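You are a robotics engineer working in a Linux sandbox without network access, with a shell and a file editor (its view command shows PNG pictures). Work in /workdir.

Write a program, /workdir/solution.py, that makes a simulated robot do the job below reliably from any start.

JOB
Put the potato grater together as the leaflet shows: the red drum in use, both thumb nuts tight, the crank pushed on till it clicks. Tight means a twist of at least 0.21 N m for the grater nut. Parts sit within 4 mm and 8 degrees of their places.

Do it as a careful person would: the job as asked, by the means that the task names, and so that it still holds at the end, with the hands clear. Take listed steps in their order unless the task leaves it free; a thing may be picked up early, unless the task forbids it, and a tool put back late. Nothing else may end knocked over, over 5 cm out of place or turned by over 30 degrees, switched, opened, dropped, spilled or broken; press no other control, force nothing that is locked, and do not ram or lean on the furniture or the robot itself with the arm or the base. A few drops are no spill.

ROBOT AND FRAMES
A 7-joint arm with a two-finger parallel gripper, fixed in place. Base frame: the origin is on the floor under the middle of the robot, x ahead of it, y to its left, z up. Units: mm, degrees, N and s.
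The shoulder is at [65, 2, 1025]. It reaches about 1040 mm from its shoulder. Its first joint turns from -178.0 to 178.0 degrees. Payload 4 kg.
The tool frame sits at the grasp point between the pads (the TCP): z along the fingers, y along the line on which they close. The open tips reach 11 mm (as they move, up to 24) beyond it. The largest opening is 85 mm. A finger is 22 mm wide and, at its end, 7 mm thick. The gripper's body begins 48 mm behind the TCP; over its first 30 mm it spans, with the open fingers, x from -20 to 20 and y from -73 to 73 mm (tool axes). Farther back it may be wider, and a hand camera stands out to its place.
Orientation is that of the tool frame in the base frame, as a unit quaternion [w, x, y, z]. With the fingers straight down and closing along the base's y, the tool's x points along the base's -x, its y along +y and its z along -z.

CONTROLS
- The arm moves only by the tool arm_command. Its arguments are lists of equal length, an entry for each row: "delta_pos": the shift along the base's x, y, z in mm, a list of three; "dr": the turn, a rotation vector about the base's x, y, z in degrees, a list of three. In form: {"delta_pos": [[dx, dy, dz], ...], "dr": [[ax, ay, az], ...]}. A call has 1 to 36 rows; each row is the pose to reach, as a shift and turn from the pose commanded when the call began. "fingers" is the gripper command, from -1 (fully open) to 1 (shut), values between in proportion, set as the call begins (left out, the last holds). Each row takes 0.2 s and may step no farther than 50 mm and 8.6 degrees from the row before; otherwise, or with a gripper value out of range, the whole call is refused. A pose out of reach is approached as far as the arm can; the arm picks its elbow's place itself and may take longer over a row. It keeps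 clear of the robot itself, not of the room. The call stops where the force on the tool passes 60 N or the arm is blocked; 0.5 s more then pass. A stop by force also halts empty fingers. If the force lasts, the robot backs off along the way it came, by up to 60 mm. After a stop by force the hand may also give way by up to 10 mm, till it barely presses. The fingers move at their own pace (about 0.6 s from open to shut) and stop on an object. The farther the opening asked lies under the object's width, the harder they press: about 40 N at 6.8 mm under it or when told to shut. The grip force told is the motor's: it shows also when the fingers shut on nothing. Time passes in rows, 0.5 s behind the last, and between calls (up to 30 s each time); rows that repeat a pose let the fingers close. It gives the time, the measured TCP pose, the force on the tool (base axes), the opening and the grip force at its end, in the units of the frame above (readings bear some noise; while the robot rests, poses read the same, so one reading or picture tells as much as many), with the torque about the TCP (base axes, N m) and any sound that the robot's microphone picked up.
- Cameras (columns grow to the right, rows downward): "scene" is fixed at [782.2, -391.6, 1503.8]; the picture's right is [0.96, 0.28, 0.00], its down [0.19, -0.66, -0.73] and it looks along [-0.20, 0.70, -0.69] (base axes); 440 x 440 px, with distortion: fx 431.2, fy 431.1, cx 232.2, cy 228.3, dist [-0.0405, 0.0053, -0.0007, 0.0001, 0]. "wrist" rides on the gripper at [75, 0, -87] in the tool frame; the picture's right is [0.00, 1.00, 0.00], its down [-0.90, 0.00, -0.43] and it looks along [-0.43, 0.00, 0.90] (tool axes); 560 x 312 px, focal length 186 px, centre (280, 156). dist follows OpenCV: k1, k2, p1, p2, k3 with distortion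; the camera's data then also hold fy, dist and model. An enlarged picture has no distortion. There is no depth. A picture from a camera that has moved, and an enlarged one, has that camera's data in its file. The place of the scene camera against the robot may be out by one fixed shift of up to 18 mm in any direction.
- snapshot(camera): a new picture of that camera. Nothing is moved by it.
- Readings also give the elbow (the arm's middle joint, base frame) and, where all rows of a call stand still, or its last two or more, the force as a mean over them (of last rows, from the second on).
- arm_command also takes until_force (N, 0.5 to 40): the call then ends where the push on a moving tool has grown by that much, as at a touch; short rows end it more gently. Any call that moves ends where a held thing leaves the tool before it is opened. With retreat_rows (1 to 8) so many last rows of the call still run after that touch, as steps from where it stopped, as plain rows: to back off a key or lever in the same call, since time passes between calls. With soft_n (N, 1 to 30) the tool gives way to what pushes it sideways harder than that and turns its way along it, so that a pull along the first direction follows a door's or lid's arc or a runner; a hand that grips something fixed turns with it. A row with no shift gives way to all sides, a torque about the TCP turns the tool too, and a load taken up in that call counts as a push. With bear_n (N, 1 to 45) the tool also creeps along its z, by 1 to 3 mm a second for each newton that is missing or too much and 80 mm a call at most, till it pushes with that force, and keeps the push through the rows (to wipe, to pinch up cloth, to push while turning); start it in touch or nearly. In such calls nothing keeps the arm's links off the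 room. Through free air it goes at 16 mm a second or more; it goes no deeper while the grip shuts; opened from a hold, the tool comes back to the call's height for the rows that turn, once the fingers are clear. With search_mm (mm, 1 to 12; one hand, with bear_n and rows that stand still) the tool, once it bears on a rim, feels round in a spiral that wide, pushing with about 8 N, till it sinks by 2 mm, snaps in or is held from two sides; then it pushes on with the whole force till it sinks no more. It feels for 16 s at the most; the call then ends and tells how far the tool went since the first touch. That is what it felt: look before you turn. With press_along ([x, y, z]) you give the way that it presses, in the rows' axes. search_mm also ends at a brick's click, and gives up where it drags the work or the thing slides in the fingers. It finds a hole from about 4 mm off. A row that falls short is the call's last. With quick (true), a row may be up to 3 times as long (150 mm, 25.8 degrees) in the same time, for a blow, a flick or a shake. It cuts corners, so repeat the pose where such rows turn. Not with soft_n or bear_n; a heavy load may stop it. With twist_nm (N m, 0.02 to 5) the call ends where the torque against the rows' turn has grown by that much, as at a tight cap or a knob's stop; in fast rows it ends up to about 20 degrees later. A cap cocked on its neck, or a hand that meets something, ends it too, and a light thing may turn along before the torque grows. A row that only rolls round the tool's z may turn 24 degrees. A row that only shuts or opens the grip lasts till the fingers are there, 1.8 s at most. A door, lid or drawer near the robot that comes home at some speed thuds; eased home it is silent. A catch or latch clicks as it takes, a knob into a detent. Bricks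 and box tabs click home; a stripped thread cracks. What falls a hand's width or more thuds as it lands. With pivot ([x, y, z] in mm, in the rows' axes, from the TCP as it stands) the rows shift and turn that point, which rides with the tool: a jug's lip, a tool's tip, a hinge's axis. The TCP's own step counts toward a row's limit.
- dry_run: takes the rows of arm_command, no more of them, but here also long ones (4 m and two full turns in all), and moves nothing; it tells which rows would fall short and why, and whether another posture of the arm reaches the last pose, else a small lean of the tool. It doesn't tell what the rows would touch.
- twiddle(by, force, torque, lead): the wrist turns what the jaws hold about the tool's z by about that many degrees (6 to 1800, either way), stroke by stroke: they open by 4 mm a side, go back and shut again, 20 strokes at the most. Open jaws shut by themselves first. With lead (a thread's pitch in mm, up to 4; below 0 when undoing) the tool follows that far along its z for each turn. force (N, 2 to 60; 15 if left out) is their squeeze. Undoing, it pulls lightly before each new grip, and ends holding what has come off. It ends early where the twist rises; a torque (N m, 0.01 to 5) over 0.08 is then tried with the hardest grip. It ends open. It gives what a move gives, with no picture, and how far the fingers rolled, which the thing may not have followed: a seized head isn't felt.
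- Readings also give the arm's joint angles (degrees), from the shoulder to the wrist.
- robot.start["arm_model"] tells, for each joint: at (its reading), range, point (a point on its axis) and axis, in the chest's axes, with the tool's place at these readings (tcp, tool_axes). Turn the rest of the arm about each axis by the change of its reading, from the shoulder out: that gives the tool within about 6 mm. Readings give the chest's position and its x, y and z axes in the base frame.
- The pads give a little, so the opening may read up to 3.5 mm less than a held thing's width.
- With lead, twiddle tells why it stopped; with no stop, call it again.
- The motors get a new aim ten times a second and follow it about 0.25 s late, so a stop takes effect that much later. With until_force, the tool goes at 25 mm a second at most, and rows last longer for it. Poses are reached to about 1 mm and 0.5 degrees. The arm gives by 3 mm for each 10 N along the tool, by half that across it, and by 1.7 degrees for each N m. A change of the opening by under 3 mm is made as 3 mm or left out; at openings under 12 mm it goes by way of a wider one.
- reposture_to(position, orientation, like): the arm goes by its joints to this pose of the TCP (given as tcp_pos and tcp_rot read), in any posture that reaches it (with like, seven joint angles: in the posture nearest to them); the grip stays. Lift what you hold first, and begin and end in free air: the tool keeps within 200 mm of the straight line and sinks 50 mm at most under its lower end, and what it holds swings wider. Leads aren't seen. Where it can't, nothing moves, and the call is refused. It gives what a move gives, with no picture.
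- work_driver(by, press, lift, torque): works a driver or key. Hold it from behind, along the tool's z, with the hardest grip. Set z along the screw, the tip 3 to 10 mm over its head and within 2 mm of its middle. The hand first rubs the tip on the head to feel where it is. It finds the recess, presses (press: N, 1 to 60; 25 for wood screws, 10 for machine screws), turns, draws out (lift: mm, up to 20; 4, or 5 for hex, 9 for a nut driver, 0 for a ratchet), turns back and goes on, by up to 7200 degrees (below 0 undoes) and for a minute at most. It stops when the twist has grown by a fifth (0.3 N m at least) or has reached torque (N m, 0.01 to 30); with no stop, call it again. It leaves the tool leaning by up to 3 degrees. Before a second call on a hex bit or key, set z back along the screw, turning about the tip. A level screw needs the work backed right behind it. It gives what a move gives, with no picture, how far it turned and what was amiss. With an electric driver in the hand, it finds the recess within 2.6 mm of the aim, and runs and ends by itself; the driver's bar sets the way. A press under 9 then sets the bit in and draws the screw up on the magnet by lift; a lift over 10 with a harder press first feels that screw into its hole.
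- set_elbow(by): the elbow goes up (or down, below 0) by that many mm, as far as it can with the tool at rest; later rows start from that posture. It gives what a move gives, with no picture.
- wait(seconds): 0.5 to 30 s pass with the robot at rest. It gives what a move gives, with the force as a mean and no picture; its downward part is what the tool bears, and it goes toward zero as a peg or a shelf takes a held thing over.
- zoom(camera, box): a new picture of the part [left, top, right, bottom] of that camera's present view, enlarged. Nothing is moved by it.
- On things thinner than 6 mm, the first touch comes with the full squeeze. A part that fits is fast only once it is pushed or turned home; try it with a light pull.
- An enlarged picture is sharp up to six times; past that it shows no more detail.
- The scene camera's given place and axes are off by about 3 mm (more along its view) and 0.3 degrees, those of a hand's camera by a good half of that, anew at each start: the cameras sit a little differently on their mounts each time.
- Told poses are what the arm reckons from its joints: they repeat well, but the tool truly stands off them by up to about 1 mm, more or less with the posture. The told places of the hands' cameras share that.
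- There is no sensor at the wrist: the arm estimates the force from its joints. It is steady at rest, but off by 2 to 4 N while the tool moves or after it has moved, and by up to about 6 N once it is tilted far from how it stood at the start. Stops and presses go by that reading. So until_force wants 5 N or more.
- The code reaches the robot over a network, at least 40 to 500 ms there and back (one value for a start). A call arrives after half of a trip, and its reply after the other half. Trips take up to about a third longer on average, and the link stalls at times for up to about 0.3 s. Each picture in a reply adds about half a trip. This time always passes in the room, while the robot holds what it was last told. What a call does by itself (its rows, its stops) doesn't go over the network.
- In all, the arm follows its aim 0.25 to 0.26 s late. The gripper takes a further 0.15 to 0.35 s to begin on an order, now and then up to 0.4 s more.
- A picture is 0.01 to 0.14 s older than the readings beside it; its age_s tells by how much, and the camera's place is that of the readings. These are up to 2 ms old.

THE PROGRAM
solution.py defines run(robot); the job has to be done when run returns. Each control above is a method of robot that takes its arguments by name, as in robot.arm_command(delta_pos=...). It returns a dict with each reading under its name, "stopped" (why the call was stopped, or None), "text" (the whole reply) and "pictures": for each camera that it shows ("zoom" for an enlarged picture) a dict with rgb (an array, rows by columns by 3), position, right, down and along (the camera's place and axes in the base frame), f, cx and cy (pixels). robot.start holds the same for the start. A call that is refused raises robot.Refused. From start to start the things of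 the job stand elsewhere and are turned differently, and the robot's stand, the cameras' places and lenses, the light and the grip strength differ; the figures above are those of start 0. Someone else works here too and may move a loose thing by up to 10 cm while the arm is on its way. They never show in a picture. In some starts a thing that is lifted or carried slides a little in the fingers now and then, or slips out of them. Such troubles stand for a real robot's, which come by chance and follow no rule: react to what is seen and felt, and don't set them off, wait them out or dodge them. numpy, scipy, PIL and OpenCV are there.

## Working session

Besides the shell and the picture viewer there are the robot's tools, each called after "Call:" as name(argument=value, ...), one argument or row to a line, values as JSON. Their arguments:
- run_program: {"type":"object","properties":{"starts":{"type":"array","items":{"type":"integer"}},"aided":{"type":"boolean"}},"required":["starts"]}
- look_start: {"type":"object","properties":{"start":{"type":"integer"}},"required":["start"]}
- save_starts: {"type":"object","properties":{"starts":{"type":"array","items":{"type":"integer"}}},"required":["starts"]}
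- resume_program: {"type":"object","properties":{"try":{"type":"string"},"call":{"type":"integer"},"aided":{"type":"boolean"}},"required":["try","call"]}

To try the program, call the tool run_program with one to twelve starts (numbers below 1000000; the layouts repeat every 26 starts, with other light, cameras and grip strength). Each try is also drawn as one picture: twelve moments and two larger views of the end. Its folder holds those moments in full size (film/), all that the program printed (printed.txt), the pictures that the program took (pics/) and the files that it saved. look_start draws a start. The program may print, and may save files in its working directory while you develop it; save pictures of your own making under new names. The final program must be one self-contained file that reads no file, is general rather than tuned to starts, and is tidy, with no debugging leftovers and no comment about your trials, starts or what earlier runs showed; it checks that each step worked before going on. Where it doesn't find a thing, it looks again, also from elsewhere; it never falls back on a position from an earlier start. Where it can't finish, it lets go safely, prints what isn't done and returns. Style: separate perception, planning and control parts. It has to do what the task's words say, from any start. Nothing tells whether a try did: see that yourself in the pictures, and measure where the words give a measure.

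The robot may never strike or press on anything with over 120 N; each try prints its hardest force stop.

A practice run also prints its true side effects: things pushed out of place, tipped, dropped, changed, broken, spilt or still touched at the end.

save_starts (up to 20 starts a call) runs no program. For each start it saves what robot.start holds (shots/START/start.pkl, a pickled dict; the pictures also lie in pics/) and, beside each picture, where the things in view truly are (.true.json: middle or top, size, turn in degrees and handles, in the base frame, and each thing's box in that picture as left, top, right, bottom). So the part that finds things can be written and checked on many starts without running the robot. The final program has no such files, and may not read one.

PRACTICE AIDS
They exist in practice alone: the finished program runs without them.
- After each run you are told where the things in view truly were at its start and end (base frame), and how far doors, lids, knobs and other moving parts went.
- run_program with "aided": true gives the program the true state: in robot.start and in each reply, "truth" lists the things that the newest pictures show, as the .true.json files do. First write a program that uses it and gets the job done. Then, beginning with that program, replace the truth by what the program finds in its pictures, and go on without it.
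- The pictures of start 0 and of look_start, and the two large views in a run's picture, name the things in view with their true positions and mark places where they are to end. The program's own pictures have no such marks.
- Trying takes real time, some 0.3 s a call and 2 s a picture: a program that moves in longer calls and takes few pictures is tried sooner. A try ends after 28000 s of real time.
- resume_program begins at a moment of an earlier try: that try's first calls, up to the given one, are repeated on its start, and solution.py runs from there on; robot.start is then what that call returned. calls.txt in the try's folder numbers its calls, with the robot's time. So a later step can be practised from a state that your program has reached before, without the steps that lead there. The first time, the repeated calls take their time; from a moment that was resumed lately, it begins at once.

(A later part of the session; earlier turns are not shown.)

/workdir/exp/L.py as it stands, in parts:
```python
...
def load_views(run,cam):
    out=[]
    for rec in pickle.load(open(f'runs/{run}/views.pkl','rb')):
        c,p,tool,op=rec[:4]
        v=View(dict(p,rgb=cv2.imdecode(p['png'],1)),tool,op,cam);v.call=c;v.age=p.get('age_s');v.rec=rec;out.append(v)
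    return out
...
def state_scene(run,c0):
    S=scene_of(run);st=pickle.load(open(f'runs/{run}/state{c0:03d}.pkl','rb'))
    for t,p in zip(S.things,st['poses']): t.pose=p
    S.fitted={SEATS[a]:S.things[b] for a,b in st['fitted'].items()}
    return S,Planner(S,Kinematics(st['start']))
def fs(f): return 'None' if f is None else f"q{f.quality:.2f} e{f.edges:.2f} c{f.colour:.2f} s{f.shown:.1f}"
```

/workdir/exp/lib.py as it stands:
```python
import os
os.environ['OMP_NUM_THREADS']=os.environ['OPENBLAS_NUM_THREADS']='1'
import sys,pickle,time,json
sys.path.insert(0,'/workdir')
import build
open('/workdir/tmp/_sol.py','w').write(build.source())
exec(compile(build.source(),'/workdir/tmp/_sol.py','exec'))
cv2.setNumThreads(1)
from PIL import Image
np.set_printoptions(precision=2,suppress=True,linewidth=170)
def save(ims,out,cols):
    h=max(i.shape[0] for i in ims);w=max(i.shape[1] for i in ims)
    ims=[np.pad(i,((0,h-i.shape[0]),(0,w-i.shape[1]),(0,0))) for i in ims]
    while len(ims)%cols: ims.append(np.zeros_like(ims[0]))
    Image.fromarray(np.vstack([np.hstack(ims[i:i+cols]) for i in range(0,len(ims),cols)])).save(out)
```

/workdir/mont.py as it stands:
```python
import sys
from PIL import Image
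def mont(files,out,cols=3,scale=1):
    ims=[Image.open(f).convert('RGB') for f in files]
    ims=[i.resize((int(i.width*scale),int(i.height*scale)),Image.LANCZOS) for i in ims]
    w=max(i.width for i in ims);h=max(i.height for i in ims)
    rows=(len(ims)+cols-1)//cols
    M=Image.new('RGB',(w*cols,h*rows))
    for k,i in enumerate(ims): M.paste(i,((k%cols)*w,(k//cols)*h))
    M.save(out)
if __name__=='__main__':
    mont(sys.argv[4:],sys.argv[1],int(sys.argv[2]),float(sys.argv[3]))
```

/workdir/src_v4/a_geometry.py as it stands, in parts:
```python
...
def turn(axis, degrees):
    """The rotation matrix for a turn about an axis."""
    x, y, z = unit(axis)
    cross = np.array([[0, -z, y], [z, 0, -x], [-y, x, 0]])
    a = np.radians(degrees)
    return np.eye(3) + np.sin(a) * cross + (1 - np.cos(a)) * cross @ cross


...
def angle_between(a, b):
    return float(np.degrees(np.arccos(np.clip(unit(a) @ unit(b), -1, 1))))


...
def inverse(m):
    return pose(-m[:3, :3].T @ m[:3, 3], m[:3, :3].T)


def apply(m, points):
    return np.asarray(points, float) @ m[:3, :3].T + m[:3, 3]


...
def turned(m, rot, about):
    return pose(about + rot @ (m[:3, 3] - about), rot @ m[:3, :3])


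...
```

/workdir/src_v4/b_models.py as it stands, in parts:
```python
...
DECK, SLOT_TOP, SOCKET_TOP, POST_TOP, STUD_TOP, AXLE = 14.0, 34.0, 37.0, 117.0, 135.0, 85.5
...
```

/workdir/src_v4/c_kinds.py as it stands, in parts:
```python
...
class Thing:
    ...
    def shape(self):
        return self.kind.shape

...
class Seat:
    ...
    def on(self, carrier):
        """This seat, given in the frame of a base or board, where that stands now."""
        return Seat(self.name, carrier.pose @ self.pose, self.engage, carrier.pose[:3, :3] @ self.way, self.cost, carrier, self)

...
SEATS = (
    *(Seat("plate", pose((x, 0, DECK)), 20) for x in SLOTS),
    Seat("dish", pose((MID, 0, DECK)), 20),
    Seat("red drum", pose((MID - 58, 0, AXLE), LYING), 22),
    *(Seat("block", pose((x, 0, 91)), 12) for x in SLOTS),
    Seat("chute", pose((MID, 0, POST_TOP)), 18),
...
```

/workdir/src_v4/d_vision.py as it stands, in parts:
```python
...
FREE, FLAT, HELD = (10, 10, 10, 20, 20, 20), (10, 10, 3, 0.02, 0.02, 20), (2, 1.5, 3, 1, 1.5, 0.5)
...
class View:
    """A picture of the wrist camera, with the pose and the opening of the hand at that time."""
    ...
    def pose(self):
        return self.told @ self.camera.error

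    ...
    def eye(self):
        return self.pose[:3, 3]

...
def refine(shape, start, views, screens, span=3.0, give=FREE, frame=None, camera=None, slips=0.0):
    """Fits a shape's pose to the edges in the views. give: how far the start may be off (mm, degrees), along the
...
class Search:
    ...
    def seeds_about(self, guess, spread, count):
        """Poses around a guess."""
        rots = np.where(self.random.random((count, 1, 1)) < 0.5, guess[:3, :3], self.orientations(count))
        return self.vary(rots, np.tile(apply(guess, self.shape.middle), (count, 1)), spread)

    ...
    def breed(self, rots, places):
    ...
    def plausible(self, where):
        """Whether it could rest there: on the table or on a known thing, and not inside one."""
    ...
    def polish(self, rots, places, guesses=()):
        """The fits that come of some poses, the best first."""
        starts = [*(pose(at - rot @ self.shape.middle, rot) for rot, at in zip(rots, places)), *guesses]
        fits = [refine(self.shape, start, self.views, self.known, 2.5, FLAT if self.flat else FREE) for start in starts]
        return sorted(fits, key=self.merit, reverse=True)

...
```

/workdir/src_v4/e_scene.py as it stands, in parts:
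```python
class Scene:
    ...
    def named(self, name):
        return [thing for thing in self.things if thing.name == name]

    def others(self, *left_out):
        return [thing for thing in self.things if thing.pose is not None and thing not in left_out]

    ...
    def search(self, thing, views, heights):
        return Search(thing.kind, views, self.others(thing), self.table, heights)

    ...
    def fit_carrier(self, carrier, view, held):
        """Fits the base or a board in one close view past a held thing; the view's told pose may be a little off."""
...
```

Call:
run_program(
  starts=[26,31,32,33,35,36,37],
)

```text
start 26: the program ran to its end; ended at 1834 s after 932 calls; force stops 0; side effects: none; picture: runs/026_start26/film.png
truly, at the start (base frame, mm): grater base middle [550.0, 334.0, 807.0], turned 133.0 degrees; side plate middle [252.0, 435.0, 794.0], turned -44.0 degrees; bearing block middle [645.0, -62.0, 749.0], turned -32.0 degrees; fine drum middle [309.0, 578.0, 818.0], turned -134.0 degrees; side plate middle [295.0, 393.0, 794.0], turned -44.0 degrees; bearing block middle [872.0, 113.0, 762.0], turned -81.0 degrees; medium drum middle [402.0, 483.0, 818.0], turned -90.0 degrees; catch dish middle [217.0, 514.0, 765.0], turned 36.0 degrees; coarse drum middle [631.0, 76.0, 778.0], turned -145.0 degrees; feed chute middle [820.0, 209.0, 774.0], turned 35.0 degrees; potato pusher middle [508.0, 531.0, 783.0], turned -35.0 degrees; drum brush middle [349.0, 521.0, 810.0], turned -44.0 degrees; grater nut middle [727.0, 51.0, 759.0], turned -36.0 degrees; grater nut middle [945.0, 129.0, 759.0], turned 123.0 degrees; grater crank middle [714.0, 135.0, 761.0], turned 35.0 degrees
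truly, at the end (base frame, mm): grater base middle [550.0, 334.0, 807.0], turned 133.0 degrees; side plate middle [491.0, 398.0, 798.0], turned 133.0 degrees; bearing block middle [554.0, 328.0, 843.0], turned 133.0 degrees; fine drum middle [632.0, 319.0, 824.0], turned -75.0 degrees; side plate middle [554.0, 329.0, 798.0], turned 133.0 degrees; medium drum middle [559.0, 250.0, 824.0], turned 107.0 degrees; catch dish middle [524.0, 363.0, 769.0], turned -46.0 degrees; coarse drum middle [514.0, 371.0, 825.0], turned 43.0 degrees; feed chute middle [523.0, 364.0, 881.0], turned -47.0 degrees; potato pusher middle [523.0, 364.0, 897.0], turned -47.0 degrees; drum brush middle [612.0, 267.0, 815.0], turned -59.0 degrees; grater nut middle [571.0, 409.0, 871.0], turned -8.0 degrees; grater nut middle [474.0, 319.0, 871.0], turned -52.0 degrees; grater crank middle [460.0, 434.0, 799.0], turned 42.0 degrees; parts board middle [752.0, 124.0, 747.0], turned -55.0 degrees
Setback in fitting the block: the block does not go in.
Setback in fitting the block: the block does not go in.
Setback in fitting the block: the block does not go in.
Setback in fitting the block: the block does not go in.
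Setback in fitting the block: the block does not go in.
Setback in fitting the block: the block does not go in.
Setback in fitting the block: the block does not go in.
Setback in fitting the block: the block does not go in.
Setback in fitting the block: the block does not go in.
Setback in fitting the block: the block does not go in.
The grater is put together.

start 31: the program ran to its end; ended at 1720 s after 710 calls; force stops 0; side effects: none; picture: runs/026_start31/film.png
truly, at the start (base frame, mm): grater base middle [447.0, 284.0, 807.0], turned -22.0 degrees; side plate middle [188.0, 420.0, 794.0], turned -50.0 degrees; bearing block middle [623.0, -67.0, 762.0], turned -49.0 degrees; fine drum middle [342.0, 564.0, 818.0], turned 34.0 degrees; side plate middle [226.0, 374.0, 794.0], turned -50.0 degrees; bearing block middle [677.0, 51.0, 762.0], turned 132.0 degrees; medium drum middle [301.0, 418.0, 818.0], turned -103.0 degrees; catch dish middle [135.0, 500.0, 765.0], turned -50.0 degrees; coarse drum middle [537.0, 15.0, 778.0], turned -139.0 degrees; feed chute middle [713.0, 166.0, 774.0], turned 41.0 degrees; potato pusher middle [246.0, 553.0, 788.0], turned 25.0 degrees; drum brush middle [294.0, 495.0, 810.0], turned -50.0 degrees; grater nut middle [733.0, -6.0, 759.0], turned -65.0 degrees; grater nut middle [847.0, 118.0, 751.0], turned -21.0 degrees; grater crank middle [615.0, 82.0, 761.0], turned 41.0 degrees; parts board middle [653.0, 74.0, 747.0], turned -49.0 degrees
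truly, at the end (base frame, mm): grater base middle [447.0, 284.0, 807.0], turned -22.0 degrees; side plate middle [441.0, 287.0, 798.0], turned 158.0 degrees; bearing block middle [528.0, 252.0, 843.0], turned -22.0 degrees; fine drum middle [365.0, 263.0, 824.0], turned -176.0 degrees; side plate middle [528.0, 252.0, 798.0], turned -22.0 degrees; bearing block middle [440.0, 287.0, 843.0], turned 158.0 degrees; medium drum middle [402.0, 355.0, 824.0], turned 92.0 degrees; catch dish middle [485.0, 270.0, 769.0], turned 159.0 degrees; coarse drum middle [495.0, 265.0, 825.0], turned -112.0 degrees; feed chute middle [484.0, 269.0, 881.0], turned 158.0 degrees; potato pusher middle [484.0, 269.0, 897.0], turned -22.0 degrees; drum brush middle [361.0, 317.0, 815.0], turned 130.0 degrees; grater nut middle [459.0, 208.0, 871.0], turned 120.0 degrees; grater nut middle [508.0, 330.0, 871.0], turned 40.0 degrees; grater crank middle [572.0, 234.0, 799.0], turned -113.0 degrees; potato grater leaflet middle [668.0, 528.0, 873.0], turned -48.0 degrees
Setback in fitting the nut: the nut slipped out.
Setback in fitting the nut: the nut slipped out.
Setback in fitting the pusher: the pusher has been moved.
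The grater is put together.

start 32: the program ran to its end; ended at 1283 s after 666 calls; force stops 0; side effects: none; picture: runs/026_start32/film.png
truly, at the start (base frame, mm): grater base middle [513.0, 202.0, 807.0], turned 126.0 degrees; side plate middle [241.0, 326.0, 794.0], turned -52.0 degrees; bearing block middle [643.0, -158.0, 762.0], turned -102.0 degrees; fine drum middle [413.0, 276.0, 789.0], turned -135.0 degrees; side plate middle [278.0, 279.0, 794.0], turned -52.0 degrees; bearing block middle [702.0, -133.0, 762.0], turned 161.0 degrees; medium drum middle [383.0, 412.0, 811.0], turned 163.0 degrees; catch dish middle [170.0, 376.0, 765.0], turned 102.0 degrees; coarse drum middle [602.0, -60.0, 778.0], turned -138.0 degrees; feed chute middle [773.0, 96.0, 774.0], turned 42.0 degrees; potato pusher middle [351.0, 496.0, 788.0], turned 168.0 degrees; drum brush middle [344.0, 397.0, 813.0], turned -54.0 degrees; grater nut middle [714.0, -78.0, 759.0], turned -167.0 degrees; grater nut middle [900.0, 38.0, 759.0], turned 34.0 degrees; grater crank middle [677.0, 10.0, 761.0], turned 42.0 degrees; socket board middle [309.0, 418.0, 757.0], turned -52.0 degrees
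truly, at the end (base frame, mm): grater base middle [513.0, 202.0, 807.0], turned 126.0 degrees; side plate middle [516.0, 196.0, 798.0], turned 126.0 degrees; bearing block middle [461.0, 272.0, 843.0], turned 126.0 degrees; fine drum middle [593.0, 176.0, 824.0], turned 167.0 degrees; side plate middle [462.0, 272.0, 798.0], turned 127.0 degrees; bearing block middle [517.0, 196.0, 843.0], turned -54.0 degrees; medium drum middle [513.0, 118.0, 824.0], turned 92.0 degrees; catch dish middle [490.0, 235.0, 769.0], turned 127.0 degrees; coarse drum middle [483.0, 243.0, 825.0], turned 36.0 degrees; feed chute middle [489.0, 234.0, 881.0], turned 127.0 degrees; potato pusher middle [489.0, 235.0, 897.0], turned 126.0 degrees; drum brush middle [567.0, 128.0, 815.0], turned 157.0 degrees; grater nut middle [542.0, 273.0, 871.0], turned -90.0 degrees; grater nut middle [436.0, 195.0, 871.0], turned 4.0 degrees; grater crank middle [433.0, 310.0, 799.0], turned -144.0 degrees; potato grater leaflet middle [716.0, 458.0, 873.0], turned -49.0 degrees
The grater is put together.

start 33: the program ran to its end; ended at 1532 s after 614 calls; force stops 0; side effects: none; picture: runs/026_start33/film.png
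truly, at the start (base frame, mm): grater base middle [523.0, 283.0, 807.0], turned -27.0 degrees; side plate middle [250.0, 394.0, 794.0], turned -37.0 degrees; bearing block middle [687.0, -149.0, 752.0], turned 87.0 degrees; fine drum middle [332.0, 621.0, 820.0], turned -37.0 degrees; side plate middle [299.0, 358.0, 794.0], turned -37.0 degrees; bearing block middle [720.0, -28.0, 762.0], turned 96.0 degrees; medium drum middle [412.0, 466.0, 818.0], turned 82.0 degrees; catch dish middle [171.0, 407.0, 765.0], turned 165.0 degrees; coarse drum middle [607.0, -1.0, 778.0], turned -135.0 degrees; feed chute middle [771.0, 163.0, 774.0], turned 45.0 degrees; potato pusher middle [249.0, 551.0, 788.0], turned -37.0 degrees; drum brush middle [336.0, 493.0, 810.0], turned -37.0 degrees; grater nut middle [826.0, 49.0, 759.0], turned -51.0 degrees; grater nut middle [894.0, 52.0, 749.0], turned -19.0 degrees; grater crank middle [679.0, 72.0, 761.0], turned 45.0 degrees; socket board middle [292.0, 500.0, 757.0], turned -37.0 degrees
truly, at the end (base frame, mm): grater base middle [523.0, 283.0, 807.0], turned -27.0 degrees; side plate middle [601.0, 244.0, 798.0], turned 153.0 degrees; bearing block middle [516.0, 286.0, 843.0], turned -27.0 degrees; fine drum middle [440.0, 269.0, 824.0], turned 113.0 degrees; side plate middle [516.0, 286.0, 798.0], turned -27.0 degrees; bearing block middle [601.0, 243.0, 843.0], turned 153.0 degrees; medium drum middle [485.0, 358.0, 824.0], turned -84.0 degrees; catch dish middle [560.0, 264.0, 769.0], turned 153.0 degrees; coarse drum middle [568.0, 260.0, 825.0], turned -117.0 degrees; feed chute middle [559.0, 265.0, 881.0], turned 153.0 degrees; potato pusher middle [559.0, 266.0, 897.0], turned -27.0 degrees; drum brush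 middle [441.0, 324.0, 815.0], turned 144.0 degrees; grater nut middle [529.0, 206.0, 871.0], turned 6.0 degrees; grater nut middle [588.0, 324.0, 871.0], turned 68.0 degrees; grater crank middle [642.0, 222.0, 799.0], turned -118.0 degrees; potato grater leaflet middle [796.0, 471.0, 873.0], turned -52.0 degrees
The grater is put together.

start 35: the program ran to its end; ended at 1324 s after 649 calls; force stops 0; side effects: none; picture: runs/026_start35/film.png
truly, at the start (base frame, mm): grater base middle [441.0, -82.0, 807.0], turned -81.0 degrees; side plate middle [295.0, 160.0, 794.0], turned -90.0 degrees; bearing block middle [547.0, -545.0, 757.0], turned -157.0 degrees; fine drum middle [573.0, 366.0, 767.0], turned -20.0 degrees; side plate middle [295.0, 100.0, 794.0], turned -90.0 degrees; bearing block middle [409.0, -521.0, 762.0], turned 38.0 degrees; medium drum middle [525.0, 120.0, 820.0], turned -90.0 degrees; catch dish middle [295.0, 249.0, 765.0], turned 158.0 degrees; coarse drum middle [279.0, -380.0, 778.0], turned -180.0 degrees; feed chute middle [510.0, -380.0, 774.0], turned 0.0 degrees; potato pusher middle [414.0, 210.0, 788.0], turned 162.0 degrees; drum brush middle [425.0, 150.0, 810.0], turned -90.0 degrees; grater nut middle [489.0, -493.0, 759.0], turned 56.0 degrees; grater nut middle [488.0, -541.0, 751.0], turned -8.0 degrees; grater crank middle [381.0, -379.0, 761.0], turned 0.0 degrees; parts board middle [405.0, -410.0, 747.0], turned -90.0 degrees
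truly, at the end (base frame, mm): grater base middle [441.0, -82.0, 807.0], turned -81.0 degrees; side plate middle [439.0, -75.0, 798.0], turned 99.0 degrees; bearing block middle [454.0, -168.0, 843.0], turned 99.0 degrees; fine drum middle [381.0, -22.0, 824.0], turned 177.0 degrees; side plate middle [454.0, -168.0, 798.0], turned 99.0 degrees; bearing block middle [439.0, -75.0, 843.0], turned 99.0 degrees; medium drum middle [480.0, -7.0, 824.0], turned 104.0 degrees; catch dish middle [448.0, -121.0, 769.0], turned 99.0 degrees; coarse drum middle [449.0, -133.0, 825.0], turned -171.0 degrees; feed chute middle [447.0, -122.0, 881.0], turned 99.0 degrees; potato pusher middle [448.0, -122.0, 897.0], turned 99.0 degrees; drum brush middle [426.0, 9.0, 815.0], turned -90.0 degrees; grater nut middle [382.0, -132.0, 871.0], turned -167.0 degrees; grater nut middle [512.0, -111.0, 871.0], turned 97.0 degrees; grater crank middle [460.0, -215.0, 799.0], turned -171.0 degrees; potato grater leaflet middle [749.0, -92.0, 873.0], turned -73.0 degrees
Setback in fitting the yellow drum: stopped in row 16: the held thing left the tool; the commanded pose is now the measured one.
The grater is put together.

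start 36: the program ran to its end; ended at 1487 s after 642 calls; force stops 0; side effects: none; picture: runs/026_start36/film.png
truly, at the start (base frame, mm): grater base middle [441.0, -164.0, 807.0], turned -24.0 degrees; side plate middle [345.0, 110.0, 794.0], turned -90.0 degrees; bearing block middle [344.0, -561.0, 762.0], turned -86.0 degrees; fine drum middle [575.0, 180.0, 820.0], turned -90.0 degrees; side plate middle [345.0, 50.0, 794.0], turned -90.0 degrees; bearing block middle [429.0, -508.0, 762.0], turned -161.0 degrees; medium drum middle [377.0, 211.0, 818.0], turned 131.0 degrees; catch dish middle [441.0, 14.0, 764.0], turned 90.0 degrees; coarse drum middle [325.0, -444.0, 778.0], turned -176.0 degrees; feed chute middle [556.0, -429.0, 774.0], turned 4.0 degrees; potato pusher middle [542.0, 28.0, 788.0], turned 24.0 degrees; drum brush middle [475.0, 100.0, 810.0], turned -90.0 degrees; grater nut middle [483.0, -582.0, 759.0], turned 100.0 degrees; grater nut middle [534.0, -591.0, 751.0], turned -118.0 degrees; grater crank middle [427.0, -436.0, 761.0], turned 4.0 degrees; socket board middle [455.0, 140.0, 757.0], turned -90.0 degrees
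truly, at the end (base frame, mm): grater base middle [441.0, -164.0, 807.0], turned -24.0 degrees; side plate middle [435.0, -162.0, 798.0], turned 156.0 degrees; bearing block middle [435.0, -161.0, 843.0], turned -24.0 degrees; fine drum middle [359.0, -181.0, 824.0], turned 135.0 degrees; side plate middle [521.0, -199.0, 798.0], turned 156.0 degrees; bearing block middle [521.0, -200.0, 843.0], turned 156.0 degrees; medium drum middle [400.0, -91.0, 824.0], turned 41.0 degrees; catch dish middle [478.0, -180.0, 769.0], turned -24.0 degrees; coarse drum middle [488.0, -185.0, 825.0], turned -114.0 degrees; feed chute middle [478.0, -180.0, 881.0], turned 156.0 degrees; potato pusher middle [479.0, -180.0, 897.0], turned 156.0 degrees; drum brush middle [357.0, -127.0, 815.0], turned 135.0 degrees; grater nut middle [451.0, -240.0, 871.0], turned 8.0 degrees; grater nut middle [505.0, -120.0, 871.0], turned 169.0 degrees; grater crank middle [565.0, -217.0, 799.0], turned 66.0 degrees; parts board middle [453.0, -466.0, 747.0], turned -86.0 degrees
Setback in fitting the block: the fingers did not close on the block.
The grater is put together.

start 37: the program ran to its end; ended at 1383 s after 712 calls; force stops 0; side effects: none; picture: runs/026_start37/film.png
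truly, at the start (base frame, mm): grater base middle [456.0, -214.0, 807.0], turned -36.0 degrees; side plate middle [354.0, 57.0, 794.0], turned -84.0 degrees; bearing block middle [343.0, -603.0, 762.0], turned 135.0 degrees; fine drum middle [576.0, 150.0, 820.0], turned -86.0 degrees; side plate middle [359.0, -2.0, 794.0], turned -84.0 degrees; bearing block middle [386.0, -649.0, 749.0], turned 83.0 degrees; medium drum middle [552.0, 93.0, 801.0], turned -169.0 degrees; catch dish middle [379.0, 148.0, 765.0], turned -86.0 degrees; coarse drum middle [329.0, -465.0, 778.0], turned 179.0 degrees; feed chute middle [560.0, -469.0, 774.0], turned -1.0 degrees; potato pusher middle [497.0, 142.0, 788.0], turned -67.0 degrees; drum brush middle [484.0, 60.0, 810.0], turned -84.0 degrees; grater nut middle [468.0, -613.0, 759.0], turned -22.0 degrees; grater nut middle [608.0, -630.0, 753.0], turned -175.0 degrees; grater crank middle [431.0, -466.0, 761.0], turned -1.0 degrees; socket board middle [460.0, 98.0, 757.0], turned -84.0 degrees
truly, at the end (base frame, mm): grater base middle [456.0, -214.0, 807.0], turned -36.0 degrees; side plate middle [451.0, -210.0, 798.0], turned 144.0 degrees; bearing block middle [451.0, -210.0, 843.0], turned 144.0 degrees; fine drum middle [372.0, -214.0, 824.0], turned -175.0 degrees; side plate middle [527.0, -265.0, 798.0], turned -36.0 degrees; bearing block middle [528.0, -265.0, 843.0], turned -36.0 degrees; medium drum middle [430.0, -134.0, 824.0], turned -74.0 degrees; catch dish middle [489.0, -237.0, 769.0], turned -35.0 degrees; coarse drum middle [498.0, -244.0, 825.0], turned -126.0 degrees; feed chute middle [489.0, -237.0, 881.0], turned 144.0 degrees; potato pusher middle [489.0, -237.0, 897.0], turned -36.0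 degrees; drum brush middle [381.0, -160.0, 815.0], turned 140.0 degrees; grater nut middle [450.0, -291.0, 871.0], turned 116.0 degrees; grater nut middle [528.0, -184.0, 871.0], turned -103.0 degrees; grater crank middle [565.0, -293.0, 799.0], turned 55.0 degrees; socket board middle [460.0, 98.0, 757.0], turned -84.0 degrees
The grater is put together.
```

```bash
cd /workdir; export OMP_NUM_THREADS=1
cat > chk.py <<'EOF'
# chk.py < lines "start: bx by yaw; x y z; ..." -> distance of each true middle from its nearest place
import sys,numpy as np
P={'plate':[(-6.5,0,798),(87.5,0,798)],'block':[(-6.5,0,843),(87.5,0,843)],'dish':[(40.5,0,769)],'red':[(50.5,0,825)],'chute':[(40.5,0,881)],'pusher':[(40.5,0,897)],'nut':[(40.5,66,871),(40.5,-66,871)],'crank':[(133.5,0,799)],'brush':[(-91.5,0,815)],'blue':[(-67.5,50,824)],'yellow':[(-67.5,-50,824)]}
for l in sys.stdin:
    n,r=l.split(':');v=[np.array(p.split(),float) for p in r.split(';')];a=np.radians(v[0][2]);out=[]
    for p in v[1:]:
        d=p[:2]-v[0][:2];q=np.array([d[0]*np.cos(a)+d[1]*np.sin(a),-d[0]*np.sin(a)+d[1]*np.cos(a),p[2]])
        out.append(min((round(float(np.linalg.norm(q-g)),1),k) for k,G in P.items() for g in G))
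    print(n,len(out),'seen; worst',sorted(out)[::-1][:3],'missing',[k for k,G in P.items() if sum(o[1]==k for o in out)<len(G)])
EOF
grep -n "BLUE_SOCKET\|YELLOW_SOCKET" src/b_models.py | head -2
python3 chk.py <<'EOF'
26:550 334 133;491 398 798;554 328 843;632 319 824;554 329 798;559 250 824;524 363 769;514 371 825;523 364 881;523 364 897;612 267 815;571 409 871;474 319 871;460 434 799
31:447 284 -22;441 287 798;528 252 843;365 263 824;528 252 798;440 287 843;402 355 824;485 270 769;495 265 825;484 269 881;484 269 897;361 317 815;459 208 871;508 330 871;572 234 799
32:513 202 126;516 196 798;461 272 843;593 176 824;462 272 798;517 196 843;513 118 824;490 235 769;483 243 825;489 234 881;489 235 897;567 128 815;542 273 871;436 195 871;433 310 799
33:523 283 -27;601 244 798;516 286 843;440 269 824;516 286 798;601 243 843;485 358 824;560 264 769;568 260 825;559 265 881;559 266 897;441 324 815;529 206 871;588 324 871;642 222 799
35:441 -82 -81;439 -75 798;454 -168 843;381 -22 824;454 -168 798;439 -75 843;480 -7 824;448 -121 769;449 -133 825;447 -122 881;448 -122 897;426 9 815;382 -132 871;512 -111 871;460 -215 799
36:441 -164 -24;435 -162 798;435 -161 843;359 -181 824;521 -199 798;521 -200 843;400 -91 824;478 -180 769;488 -185 825;478 -180 881;479 -180 897;357 -127 815;451 -240 871;505 -120 871;565 -217 799
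37:456 -214 -36;451 -210 798;451 -210 843;372 -214 824;527 -265 798;528 -265 843;430 -134 824;489 -237 769;498 -244 825;489 -237 881;489 -237 897;381 -160 815;450 -291 871;528 -184 871;565 -293 799
EOF
grep -n "STEP\|SETBACK" runs/026_start26/log.txt | cut -d: -f2 | cut -c1-40 | tr '\n' ' '
```

```text
12:BRUSH_SOCKET, BLUE_SOCKET, YELLOW_SOCKET = (-91.5, 0.0), (-67.5, 50.0), (-67.5, -50.0)
27:    for at, outer, inner in ((BRUSH_SOCKET, 12, 6.4), (BLUE_SOCKET, 11, 5.3), (YELLOW_SOCKET, 11, 5.3)):
26 13 seen; worst [(2.6, 'crank'), (1.7, 'dish'), (1.6, 'red')] missing ['block']
31 14 seen; worst [(1.7, 'brush'), (1.3, 'nut'), (1.3, 'dish')] missing []
32 14 seen; worst [(1.5, 'crank'), (1.1, 'plate'), (1.0, 'nut')] missing []
33 14 seen; worst [(1.4, 'pusher'), (1.2, 'plate'), (1.2, 'nut')] missing []
35 14 seen; worst [(2.2, 'crank'), (1.2, 'yellow'), (1.2, 'dish')] missing []
36 14 seen; worst [(2.4, 'crank'), (1.2, 'yellow'), (1.1, 'pusher')] missing []
37 14 seen; worst [(1.3, 'block'), (1.2, 'red'), (1.1, 'crank')] missing []
[74 57s] STEP plate [107 141s] STEP plate [140 192s] STEP dish [176 242s] STEP red drum [213 298s] STEP block [293 435s] SETBACK the block does not go [308 465s] SETBACK the block does not go [323 495s] SETBACK the block does not go [362 565s] SETBACK the block does not go [377 595s] SETBACK the block does not go [392 624s] SETBACK the block does not go [430 690s] SETBACK the block does not go [445 719s] SETBACK the block does not go [460 749s] SETBACK the block does not go [499 815s] SETBACK the block does not go [522 842s] STEP block [580 928s] STEP chute [613 979s] STEP nut [650 1204s] STEP nut [716 1492s] STEP crank [795 1624s] STEP pusher [827 1670s] STEP brush [859 1717s] STEP blue drum [892 1769s] STEP yellow drum [932 1834s] STEP  
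```

```bash
cd /workdir; python3 lg.py 026_start26 213 310 -b | grep -v "^[0-9]* \(grip\|square\)" | cut -c1-210; python3 lg.py 026_start26 499 523 -b | grep -v "^[0-9]* \(grip\|square\)" | cut -c1-210
```

```text
== runs/026_start26/log.txt
213 MISFIT red drum [-0.2 0.9 0.5]
213 STEP block
219 PLAN block (spot 25.4 open 42 w 24 tcp [-22.2 0.  16. ]) lean 0 0)
219 PLAN block (spot 24.9 open 42 w 24 tcp [-22.2 0.  16. ]) lean 0 0)
227 held block q0.78 e0.78 c0.80 s11.0 moved [0.1 0.4 0.4] [-0.3 0.1 0.1] 
230 held block q0.79 e0.91 c0.57 s11.0 moved [0.1 0.3 -0.1] [-0.3 0.3 0.1] 
232 held block q0.77 e0.88 c0.57 s10.9 moved [0.1 0.1 -0.3] [-0.3 0.3 0.1] 
234  . 6 {until_force: 7} [153.4 521.5 781.1] F [0.1 -0.7 -0.2] w 23.9 stopped in row 6: touch
234 INSERT spot short 0.0
243 PLAN block (block 17.5 open 42 w 24 tcp [-16.  0.  35.8]) lean 60 30)
243 PLAN block (block 17.5 open 42 w 24 tcp [-16.  0.  35.8]) lean 60 30)
251 held block q0.94 e0.94 c0.94 s6.3 moved [0.4 -0.1 0.8] [0. 0.6 0.1] 
254 held block q0.85 e0.90 c0.76 s6.3 moved [-0.2 0.2 0.8] [-0. 0.3 0. ] 
255 sight base q0.82 e0.83 c0.78 s5.4 moved [-0.3 0.2 -0.1] [0. -0. 0.1]
257 held block q0.81 e0.90 c0.65 s6.3 moved [-0. 0.2 0.7] [-0. 0.3 0. ] 
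258 sight base q0.81 e0.83 c0.77 s5.4 moved [-0.2 0.2 0. ] [0. -0. 0.1]
260 held block q0.83 e0.93 c0.63 s6.3 moved [-0. 0.2 0.3] [-0. 0.4 0. ] 
261 sight base q0.82 e0.84 c0.78 s5.1 moved [-0.3 0.2 0. ] [0. -0. 0.1]
263  . 11 {until_force: 7} [565.7 318.0 867.5] F [-0.7 -0.9 0.2] w 23.9 stopped in row 11: touch
263 INSERT block short 0.4
272 MISFIT block [-0.9 2.8 14.5]
272 PLAN block (block 6.9 open 42 w 24 tcp [4.  0.  41.2]) lean 14 0)
272 MISFIT block [-0.9 2.8 14.5]
280 held block q0.67 e0.63 c0.75 s6.1 moved [-0.4 -0.2 -0.3] [0. 0. 0.] 
282 held block q0.65 e0.63 c0.68 s6.1 moved [-0.7 -0.2 -0.3] [0. -0. 0.] 
283 sight base q0.84 e0.83 c0.85 s6.1 moved [-0. 0.2 -0.3] [0. -0. 0.]
285 held block q0.65 e0.64 c0.67 s6.2 moved [-0.5 -0.2 -0.1] [-0. -0.1 0. ] 
286 sight base q0.87 e0.88 c0.85 s6.2 moved [-0.1 0.2 -0.3] [0. -0. -0.]
288 held block q0.64 e0.64 c0.64 s6.1 moved [-1.2 -0. 0.7] [-0. -0.1 0. ] 
289 sight base q0.82 e0.82 c0.83 s5.8 moved [-0.2 0.1 -0.3] [0. 0. -0.]
291  . 11 {until_force: 7} [558.4 326.0 884.7] F [0.2 -0.2 0.2] w 23.9 stopped in row 8: touch
292  . 3 {bear_n: 10 search_mm: 3 press_along: [0.0 -0.0 -1.0]} [560.5 327.8 884.6] F [-1.3 -1.4 7.4] w 23.9 the tool went since the first touch: [1.9 1.9 -0.1]
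293 SETBACK the block does not go in
297 held block q0.65 e0.61 c0.73 s6.2 moved [-0.8 0.2 0.4] [-0. -0.1 -0. ] 
298 sight base q0.85 e0.85 c0.85 s6.3 moved [0.1 0.2 -0.2] [0. -0. -0.]
300 held block q0.66 e0.65 c0.68 s6.2 moved [-0.8 -0.2 0.9] [-0. -0.1 0. ] 
301 sight base q0.86 e0.87 c0.84 s6.3 moved [-0. 0. -0.3] [0. -0. -0.]
303 held block q0.62 e0.65 c0.56 s6.2 moved [-0.5 -0.3 0.2] [-0. -0.1 0. ] 
304 sight base q0.83 e0.82 c0.83 s5.6 moved [-0. 0.1 -0.3] [-0. -0. -0.]
306  . 10 {until_force: 7} [558.4 326.9 884.8] F [-0.5 -0.6 1.4] w 23.9 stopped in row 7: touch
307  . 3 {bear_n: 16 search_mm: 3 press_along: [0.0 -0.0 -1.0]} [561.1 328.3 884.5] F [-2.8 -2.0 8.1] w 23.9 the tool went since the first touch: [2.4 1.1 -0.1]
308 SETBACK the block does not go in
== runs/026_start26/log.txt
499 SETBACK the block does not go in
503 held block q0.72 e0.72 c0.72 s7.2 moved [-0.3 0.1 0.6] [-0. -0. 0.] 
504 sight base q0.77 e0.85 c0.60 s5.6 moved [0.2 -0.3 -0.1] [-0. -0. -0.]
506 held block q0.71 e0.71 c0.69 s7.2 moved [-0.4 0.2 1. ] [0. -0.1 -0. ] 
507 sight base q0.75 e0.85 c0.57 s5.5 moved [0.2 -0.3 -0.3] [-0. -0. -0.1]
509 held block q0.68 e0.72 c0.61 s7.3 moved [0. 0.1 1.1] [0.1 -0. -0. ] 
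510 sight base q0.76 e0.84 c0.61 s5.8 moved [-0.1 -0.1 -0.3] [-0. -0. -0.]
512  . 11 {until_force: 7} [558.8 325.8 884.3] F [-0.6 0.6 0.7] w 23.9 stopped in row 8: touch
513  . 3 {bear_n: 16 search_mm: 3 press_along: [0.0 -0.0 -1.0]} [558.4 324.1 873.0] F [0.8 0.1 0.0] w 23.9 the tool went since the first touch: [0.0 -2.1 -11.2]|stopped in row 3: it sank and bears again or is h
513 INSERT block short -0.1
522 MISFIT block [-0.2 1.1 0.3]
522 STEP block
```

```bash
cd /workdir; cd runs/026_start26; ls o2[6-9]* o3[3-6]* | tr '\n' ' '; cd ../..; python3 mont.py tmp/m.png 2 0.8 runs/026_start26/o260_held_block.jpg runs/026_start26/o272_search_block.jpg runs/026_start26/o288_held_block.jpg runs/026_start26/o289_sight_base.jpg; python3 lg.py 026_start26 323 362 -b | grep -v "^[0-9]* \(grip\|square\|sight\)" | cut -c1-150
```

```text
o260_held_block.jpg o261_sight_base.jpg o272_search_block.jpg o275_grip_block.jpg o280_held_block.jpg o282_held_block.jpg o283_sight_base.jpg o285_held_block.jpg o286_sight_base.jpg o288_held_block.jpg o289_sight_base.jpg o297_held_block.jpg o298_sight_base.jpg o340_search_block.jpg o344_grip_block.jpg o349_held_block.jpg o351_held_block.jpg o352_sight_base.jpg o354_held_block.jpg o355_sight_base.jpg o357_held_block.jpg o358_sight_base.jpg o366_held_block.jpg o367_sight_base.jpg o369_held_block.jpg == runs/026_start26/log.txt
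323 SETBACK the block does not go in
325 PLAN block (spot 0.0 open 23.9 w 23.9 tcp [4.5 -0.1 41.4]) lean False 0)
327 held block q0.60 e0.60 c0.62 s6.2 moved [-0.5 0. 0.1] [0. 0. -0.] 
329 held block q0.64 e0.62 c0.67 s6.2 moved [-0.8 -0.2 0.2] [0. -0.1 0. ] 
331  . 6 {until_force: 7} [162.1 521.2 791.6] F [0.5 -1.1 0.4] w 23.9 stopped in row 6: touch
331 INSERT spot short -0.0
340 PLAN block (block 3.8 open 42 w 24 tcp [4.  0.  41.2]) lean 0 0)
349 held block q0.85 e0.93 c0.70 s7.2 moved [-0.3 0.1 0.7] [0.1 0.2 -0. ] 
351 held block q0.89 e0.96 c0.76 s7.2 moved [0. -0.1 0.7] [0.1 0.2 -0. ] 
354 held block q0.88 e0.93 c0.79 s7.2 moved [-0.2 0.4 0.5] [-0. 0.2 -0. ] 
357 held block q0.82 e0.88 c0.70 s7.2 moved [-0.2 0.2 0.1] [-0.1 0.4 0. ] 
360  . 12 {until_force: 7} [557.2 326.4 893.0] F [-0.2 -0.6 -1.0] w 23.9 stopped in row 5: touch
361  . 3 {bear_n: 10 search_mm: 3 press_along: [0.0 -0.0 -1.0]} [558.3 329.2 892.7] F [0.0 -1.4 7.7] w 23.9 the tool went since the first touch: [1.1 
362 SETBACK the block does not go in
```

View /workdir/tmp/m.png

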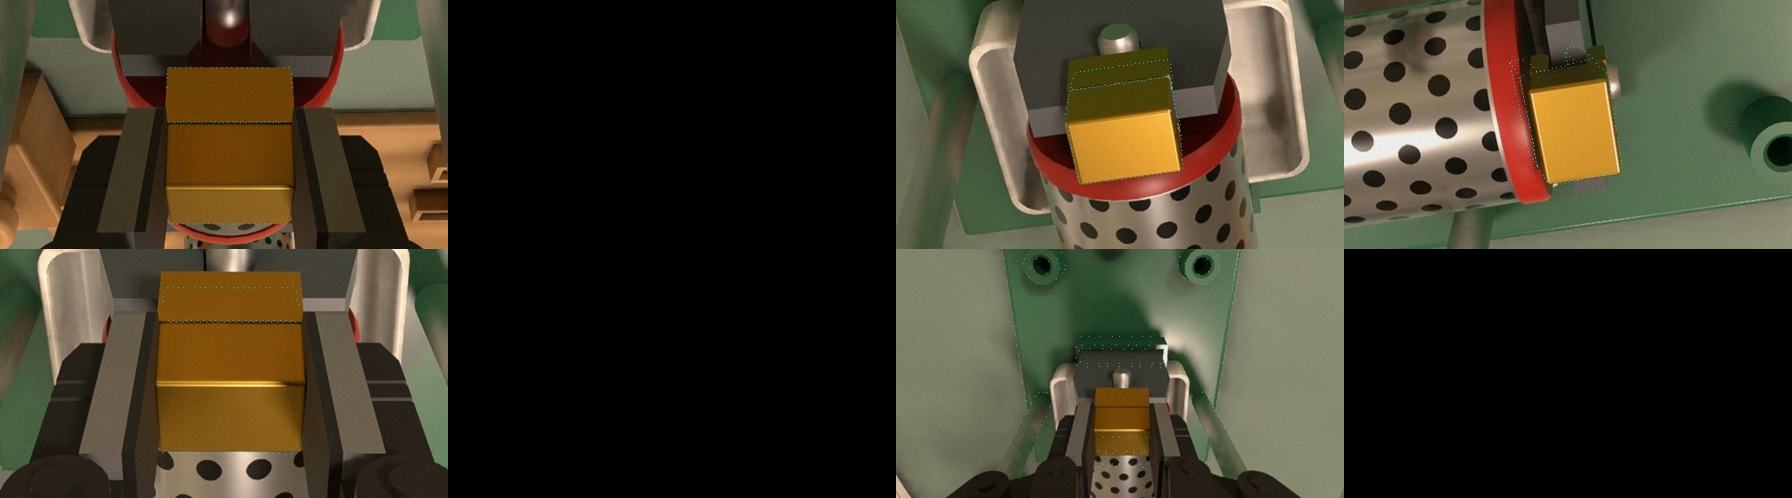

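```bash
cd /workdir; export OMP_NUM_THREADS=1; grep -n -A9 "^def drum_shape\|^def block_shape\|^def plate_shape" src/b_models.py | cut -d- -f2- | grep -v '^[0-9]*$' | cut -c1-170; cat > exp/k3.py <<'EOF'
exec(open('/workdir/exp/L.py').read())
run='026_start26';S,P=state_scene(run,213)
V={v.call:v for v in load_views(run,S.camera) if 250<v.call<=520}
th=S.named('block')[0];seat=SEATS[4].on(S.base)
st=pickle.load(open(f'runs/{run}/state522.pkl','rb'));th=S.things[st['fitted'][4]];th.pose=g=seat.pose
ks=[k for k in V if 263<k<=272];close=[V[ks[0]],V[ks[2]]]
rel=lambda f:(apply(inverse(seat.pose)@f.pose,th.shape.middle)-th.shape.middle).round(1).tolist()+[round(angle_between(f.pose[:3,2],Z),1)]
se=S.search(th,close,(-3,130))
f=refine(th.shape,g,close,S.others(th),2.5,FREE);print('guess',fs(f),round(f.evidence,2),rel(f),se.plausible(f.pose))
r=se.breed(*se.seeds_about(g,6,4000))
for f in se.polish(r[0],r[1])[:4]: print(fs(f),round(f.evidence,2),rel(f),se.plausible(f.pose))
foot=(DECK-91)*Z
for lean in (-4,-2,0,2,4):
    f=refine(th.shape,seat.pose@turned(np.eye(4),turn(Y,lean),foot),close,S.others(th),2,FREE);print(lean,fs(f),round(f.evidence,2),rel(f),se.plausible(f.pose))
EOF
python3 exp/k3.py
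```

```text
64:def plate_shape():
    s = Shape()
    s.box((-4, 4), (-28, 28), (0, 66.3), BLACK)
    for side in (-1, 1):
        prong = ((28, 66.3), (22, 89), (8, 89), (5.5, 85.5), (5.5, 66.3))
        s.solid([(x, side * y, z) for x in (-4, 4) for y, z in prong], BLACK)
    return s.finish()
def dish_shape():
-
85:def drum_shape(colour):
    s = Shape()
    s.lathe([(4, 0), (5, 1), (5, 22)], STEEL, sides=16)
    s.rod(27.2, (22, 29.5), colour, sides=40)
    s.rod(26.8, (29.5, 86.5), STEEL, sides=20, edges=False)
    s.rod(27.2, (86.5, 94), colour, sides=40)
    s.rod(5, (94, 122), STEEL, sides=16)
    s.lathe([(3.5, 122), (3.5, 135), (2.7, 136)], STEEL, sides=16)
    return s.finish()
-
96:def block_shape():
    s = Shape(1.0)
    s.box((-9, 9), (-12, 12), (12, 25), BRASS, bevel=0.4)
    s.box((-4.75, 4.75), (-4.75, 4.75), (0.1, 12), BRASS)
    for side in (-1, 1):
        cheek = ((9, 0), (9, 12), (4.75, 12), (4.75, 1.9), (6.2, 0))
        s.solid([(side * x, y, z) for y in (-12, 12) for x, z in cheek], BRASS)
    s.mark([(-9, 12, 12), (-9, -12, 12)], -X)
    s.mark([(9, 12, 12), (9, -12, 12)], X)
    return s.finish()
guess q0.72 e0.82 c0.54 s9.3 1.66 [0.4, -0.1, -0.1, 0.7] True
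q0.71 e0.80 c0.54 s10.2 1.66 [1.0, 0.0, -0.3, 2.5] True
q0.71 e0.80 c0.54 s10.2 1.66 [1.0, 0.0, -0.3, 2.5] True
q0.72 e0.80 c0.56 s9.2 1.61 [2.9, 0.1, -1.0, 14.8] True
q0.52 e0.51 c0.54 s12.2 0.45 [0.8, -0.6, -0.3, 90.1] True
-4 q0.44 e0.48 c0.36 s9.8 0.19 [-5.8, 0.1, -1.2, 7.6] True
-2 q0.43 e0.40 c0.48 s9.0 0.04 [-2.7, 0.2, -1.0, 0.6] True
0 q0.72 e0.81 c0.55 s9.3 1.65 [0.4, -0.0, -0.1, 0.7] True
2 q0.69 e0.77 c0.54 s10.1 1.52 [1.5, 0.0, -0.8, 2.1] True
4 q0.43 e0.39 c0.51 s10.0 0.04 [6.9, 0.0, -1.0, 8.7] True
```

```bash
cd /workdir; export OMP_NUM_THREADS=1; cat > exp/k4.py <<'EOF'
# plate lean and drum shift as seen in the sight views of the block steps
exec(open('/workdir/exp/L.py').read())
import re
for d in sorted(glob.glob('runs/'+sys.argv[1])):
    run=d.split('/')[-1];H={h[0]:h for h in pickle.load(open(f'{d}/helds.pkl','rb'))};V={r[0]:r for r in pickle.load(open(f'{d}/views.pkl','rb'))}
    log=open(d+'/log.txt').read();c0=int(re.search(r'\[(\d+) \d+s\] STEP block',log)[1]);S,P=state_scene(run,c0);out=[]
    C=[int(m[1]) for m in re.finditer(r'\[(\d+) \d+s\] sight base',log)]
    for c in C:
        if c-1 not in H or S.things[H[c-1][1]].name!='block' or (c+3 in C and len(sys.argv)<3): continue
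        _,k,gripped,poses=H[c-1]
        for t,p in zip(S.things,poses): t.pose=p
        def view(c):
            rec=V[c];return View(dict(rec[1],rgb=cv2.imdecode(rec[1]['png'],1)),rec[2],rec[3],S.camera)
        th=S.things[k];v=view(c);held=Thing('h',th.kind,gripped);B=S.base
        fb=S.fit_carrier(B,v,held);base=Thing('b',B.kind,fb.pose)
        step=min(SEATS[:2],key=lambda s:np.linalg.norm((B.pose@s.pose)[:2,3]-gripped[:2,3]));pl=S.fitted[step];seat=step.on(base)
        scr=S.others(pl)+[held]
        fs_=[refine(pl.shape,seat.pose@pose(rot=turn(Y,a)),[v],scr,1.5,(.3,1,.3,.3,1.5,1),seat.pose) for a in np.arange(-4.5,5,1.5)]
        f=max(fs_,key=lambda f:f.evidence);top=apply(inverse(seat.pose)@f.pose,89*Z)
        dr=S.fitted[SEATS[3]];ds=SEATS[3].on(base)
        g=max([refine(dr.shape,ds.pose@pose(a*Z),[v],S.others(dr)+[held],1.5,(.3,.5,2,.3,.3,.1),ds.pose) for a in range(-6,7,2)],key=lambda f:f.evidence)
        out.append(f"{c}:{'LR'[int(step.pose[0,3]>0)]} p{top[0]:.1f},{top[1]:.1f} e{f.edges:.2f}/{f.shown:.1f} d{(inverse(ds.pose)@g.pose)[2,3]:.1f} e{g.edges:.2f}/{g.shown:.1f}")
    print(run[4:],' | '.join(out))
EOF
python3 exp/k4.py '026*'
```

```text
start26 261:L p-0.0,-0.1 e0.87/4.2 d0.1 e0.75/1.4 | 289:L p-0.1,-0.4 e0.72/1.2 d6.5 e0.60/0.6 | 304:L p0.0,0.1 e0.70/1.3 d-1.8 e0.61/0.6 | 319:L p0.2,-0.4 e0.75/1.3 d3.8 e0.52/0.5 | 358:L p-0.3,-0.2 e0.73/1.4 d-5.8 e0.76/2.2 | 373:L p-2.2,-0.1 e0.69/1.0 d-6.1 e0.75/2.2 | 388:L p-0.1,-0.3 e0.67/1.3 d-5.5 e0.69/1.6 | 426:L p-1.6,-0.2 e0.69/1.3 d-5.8 e0.81/2.2 | 441:L p-0.4,-0.2 e0.70/0.9 d-6.0 e0.70/2.2 | 456:L p-1.9,-0.1 e0.67/1.0 d-5.8 e0.71/1.5 | 495:L p-0.1,0.1 e0.73/1.7 d-5.2 e0.79/1.6 | 510:L p-0.4,0.0 e0.79/1.4 d1.1 e0.74/1.9 | 569:R p-2.0,0.4 e0.57/1.1 d1.2 e0.72/1.8
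start31 232:L p0.1,0.2 e0.85/1.3 d-0.0 e0.68/1.9 | 269:R p-0.2,-0.3 e0.74/1.3 d0.5 e0.69/1.5
start32 271:L p-0.1,0.1 e0.82/1.4 d2.1 e0.76/1.9 | 306:R p-1.0,0.2 e0.77/0.8 d1.8 e0.69/1.8
start33 233:L p0.4,0.3 e0.89/1.3 d2.1 e0.56/2.0 | 268:R p-0.2,0.5 e0.81/1.4 d-6.0 e0.45/1.4
start35 237:L p0.3,-0.1 e0.90/1.3 d2.0 e0.79/1.9 | 296:R p-0.0,0.2 e0.85/1.4 d1.9 e0.76/1.6
start36 258:L p0.5,-0.4 e0.86/1.6 d2.2 e0.82/1.9 | 292:R p-1.7,0.5 e0.88/1.3 d-1.7 e0.47/1.4
start37 264:L p-0.2,0.1 e0.84/0.9 d0.4 e0.72/1.8 | 325:R p-0.1,0.1 e0.88/1.1 d0.3 e0.58/1.4
```

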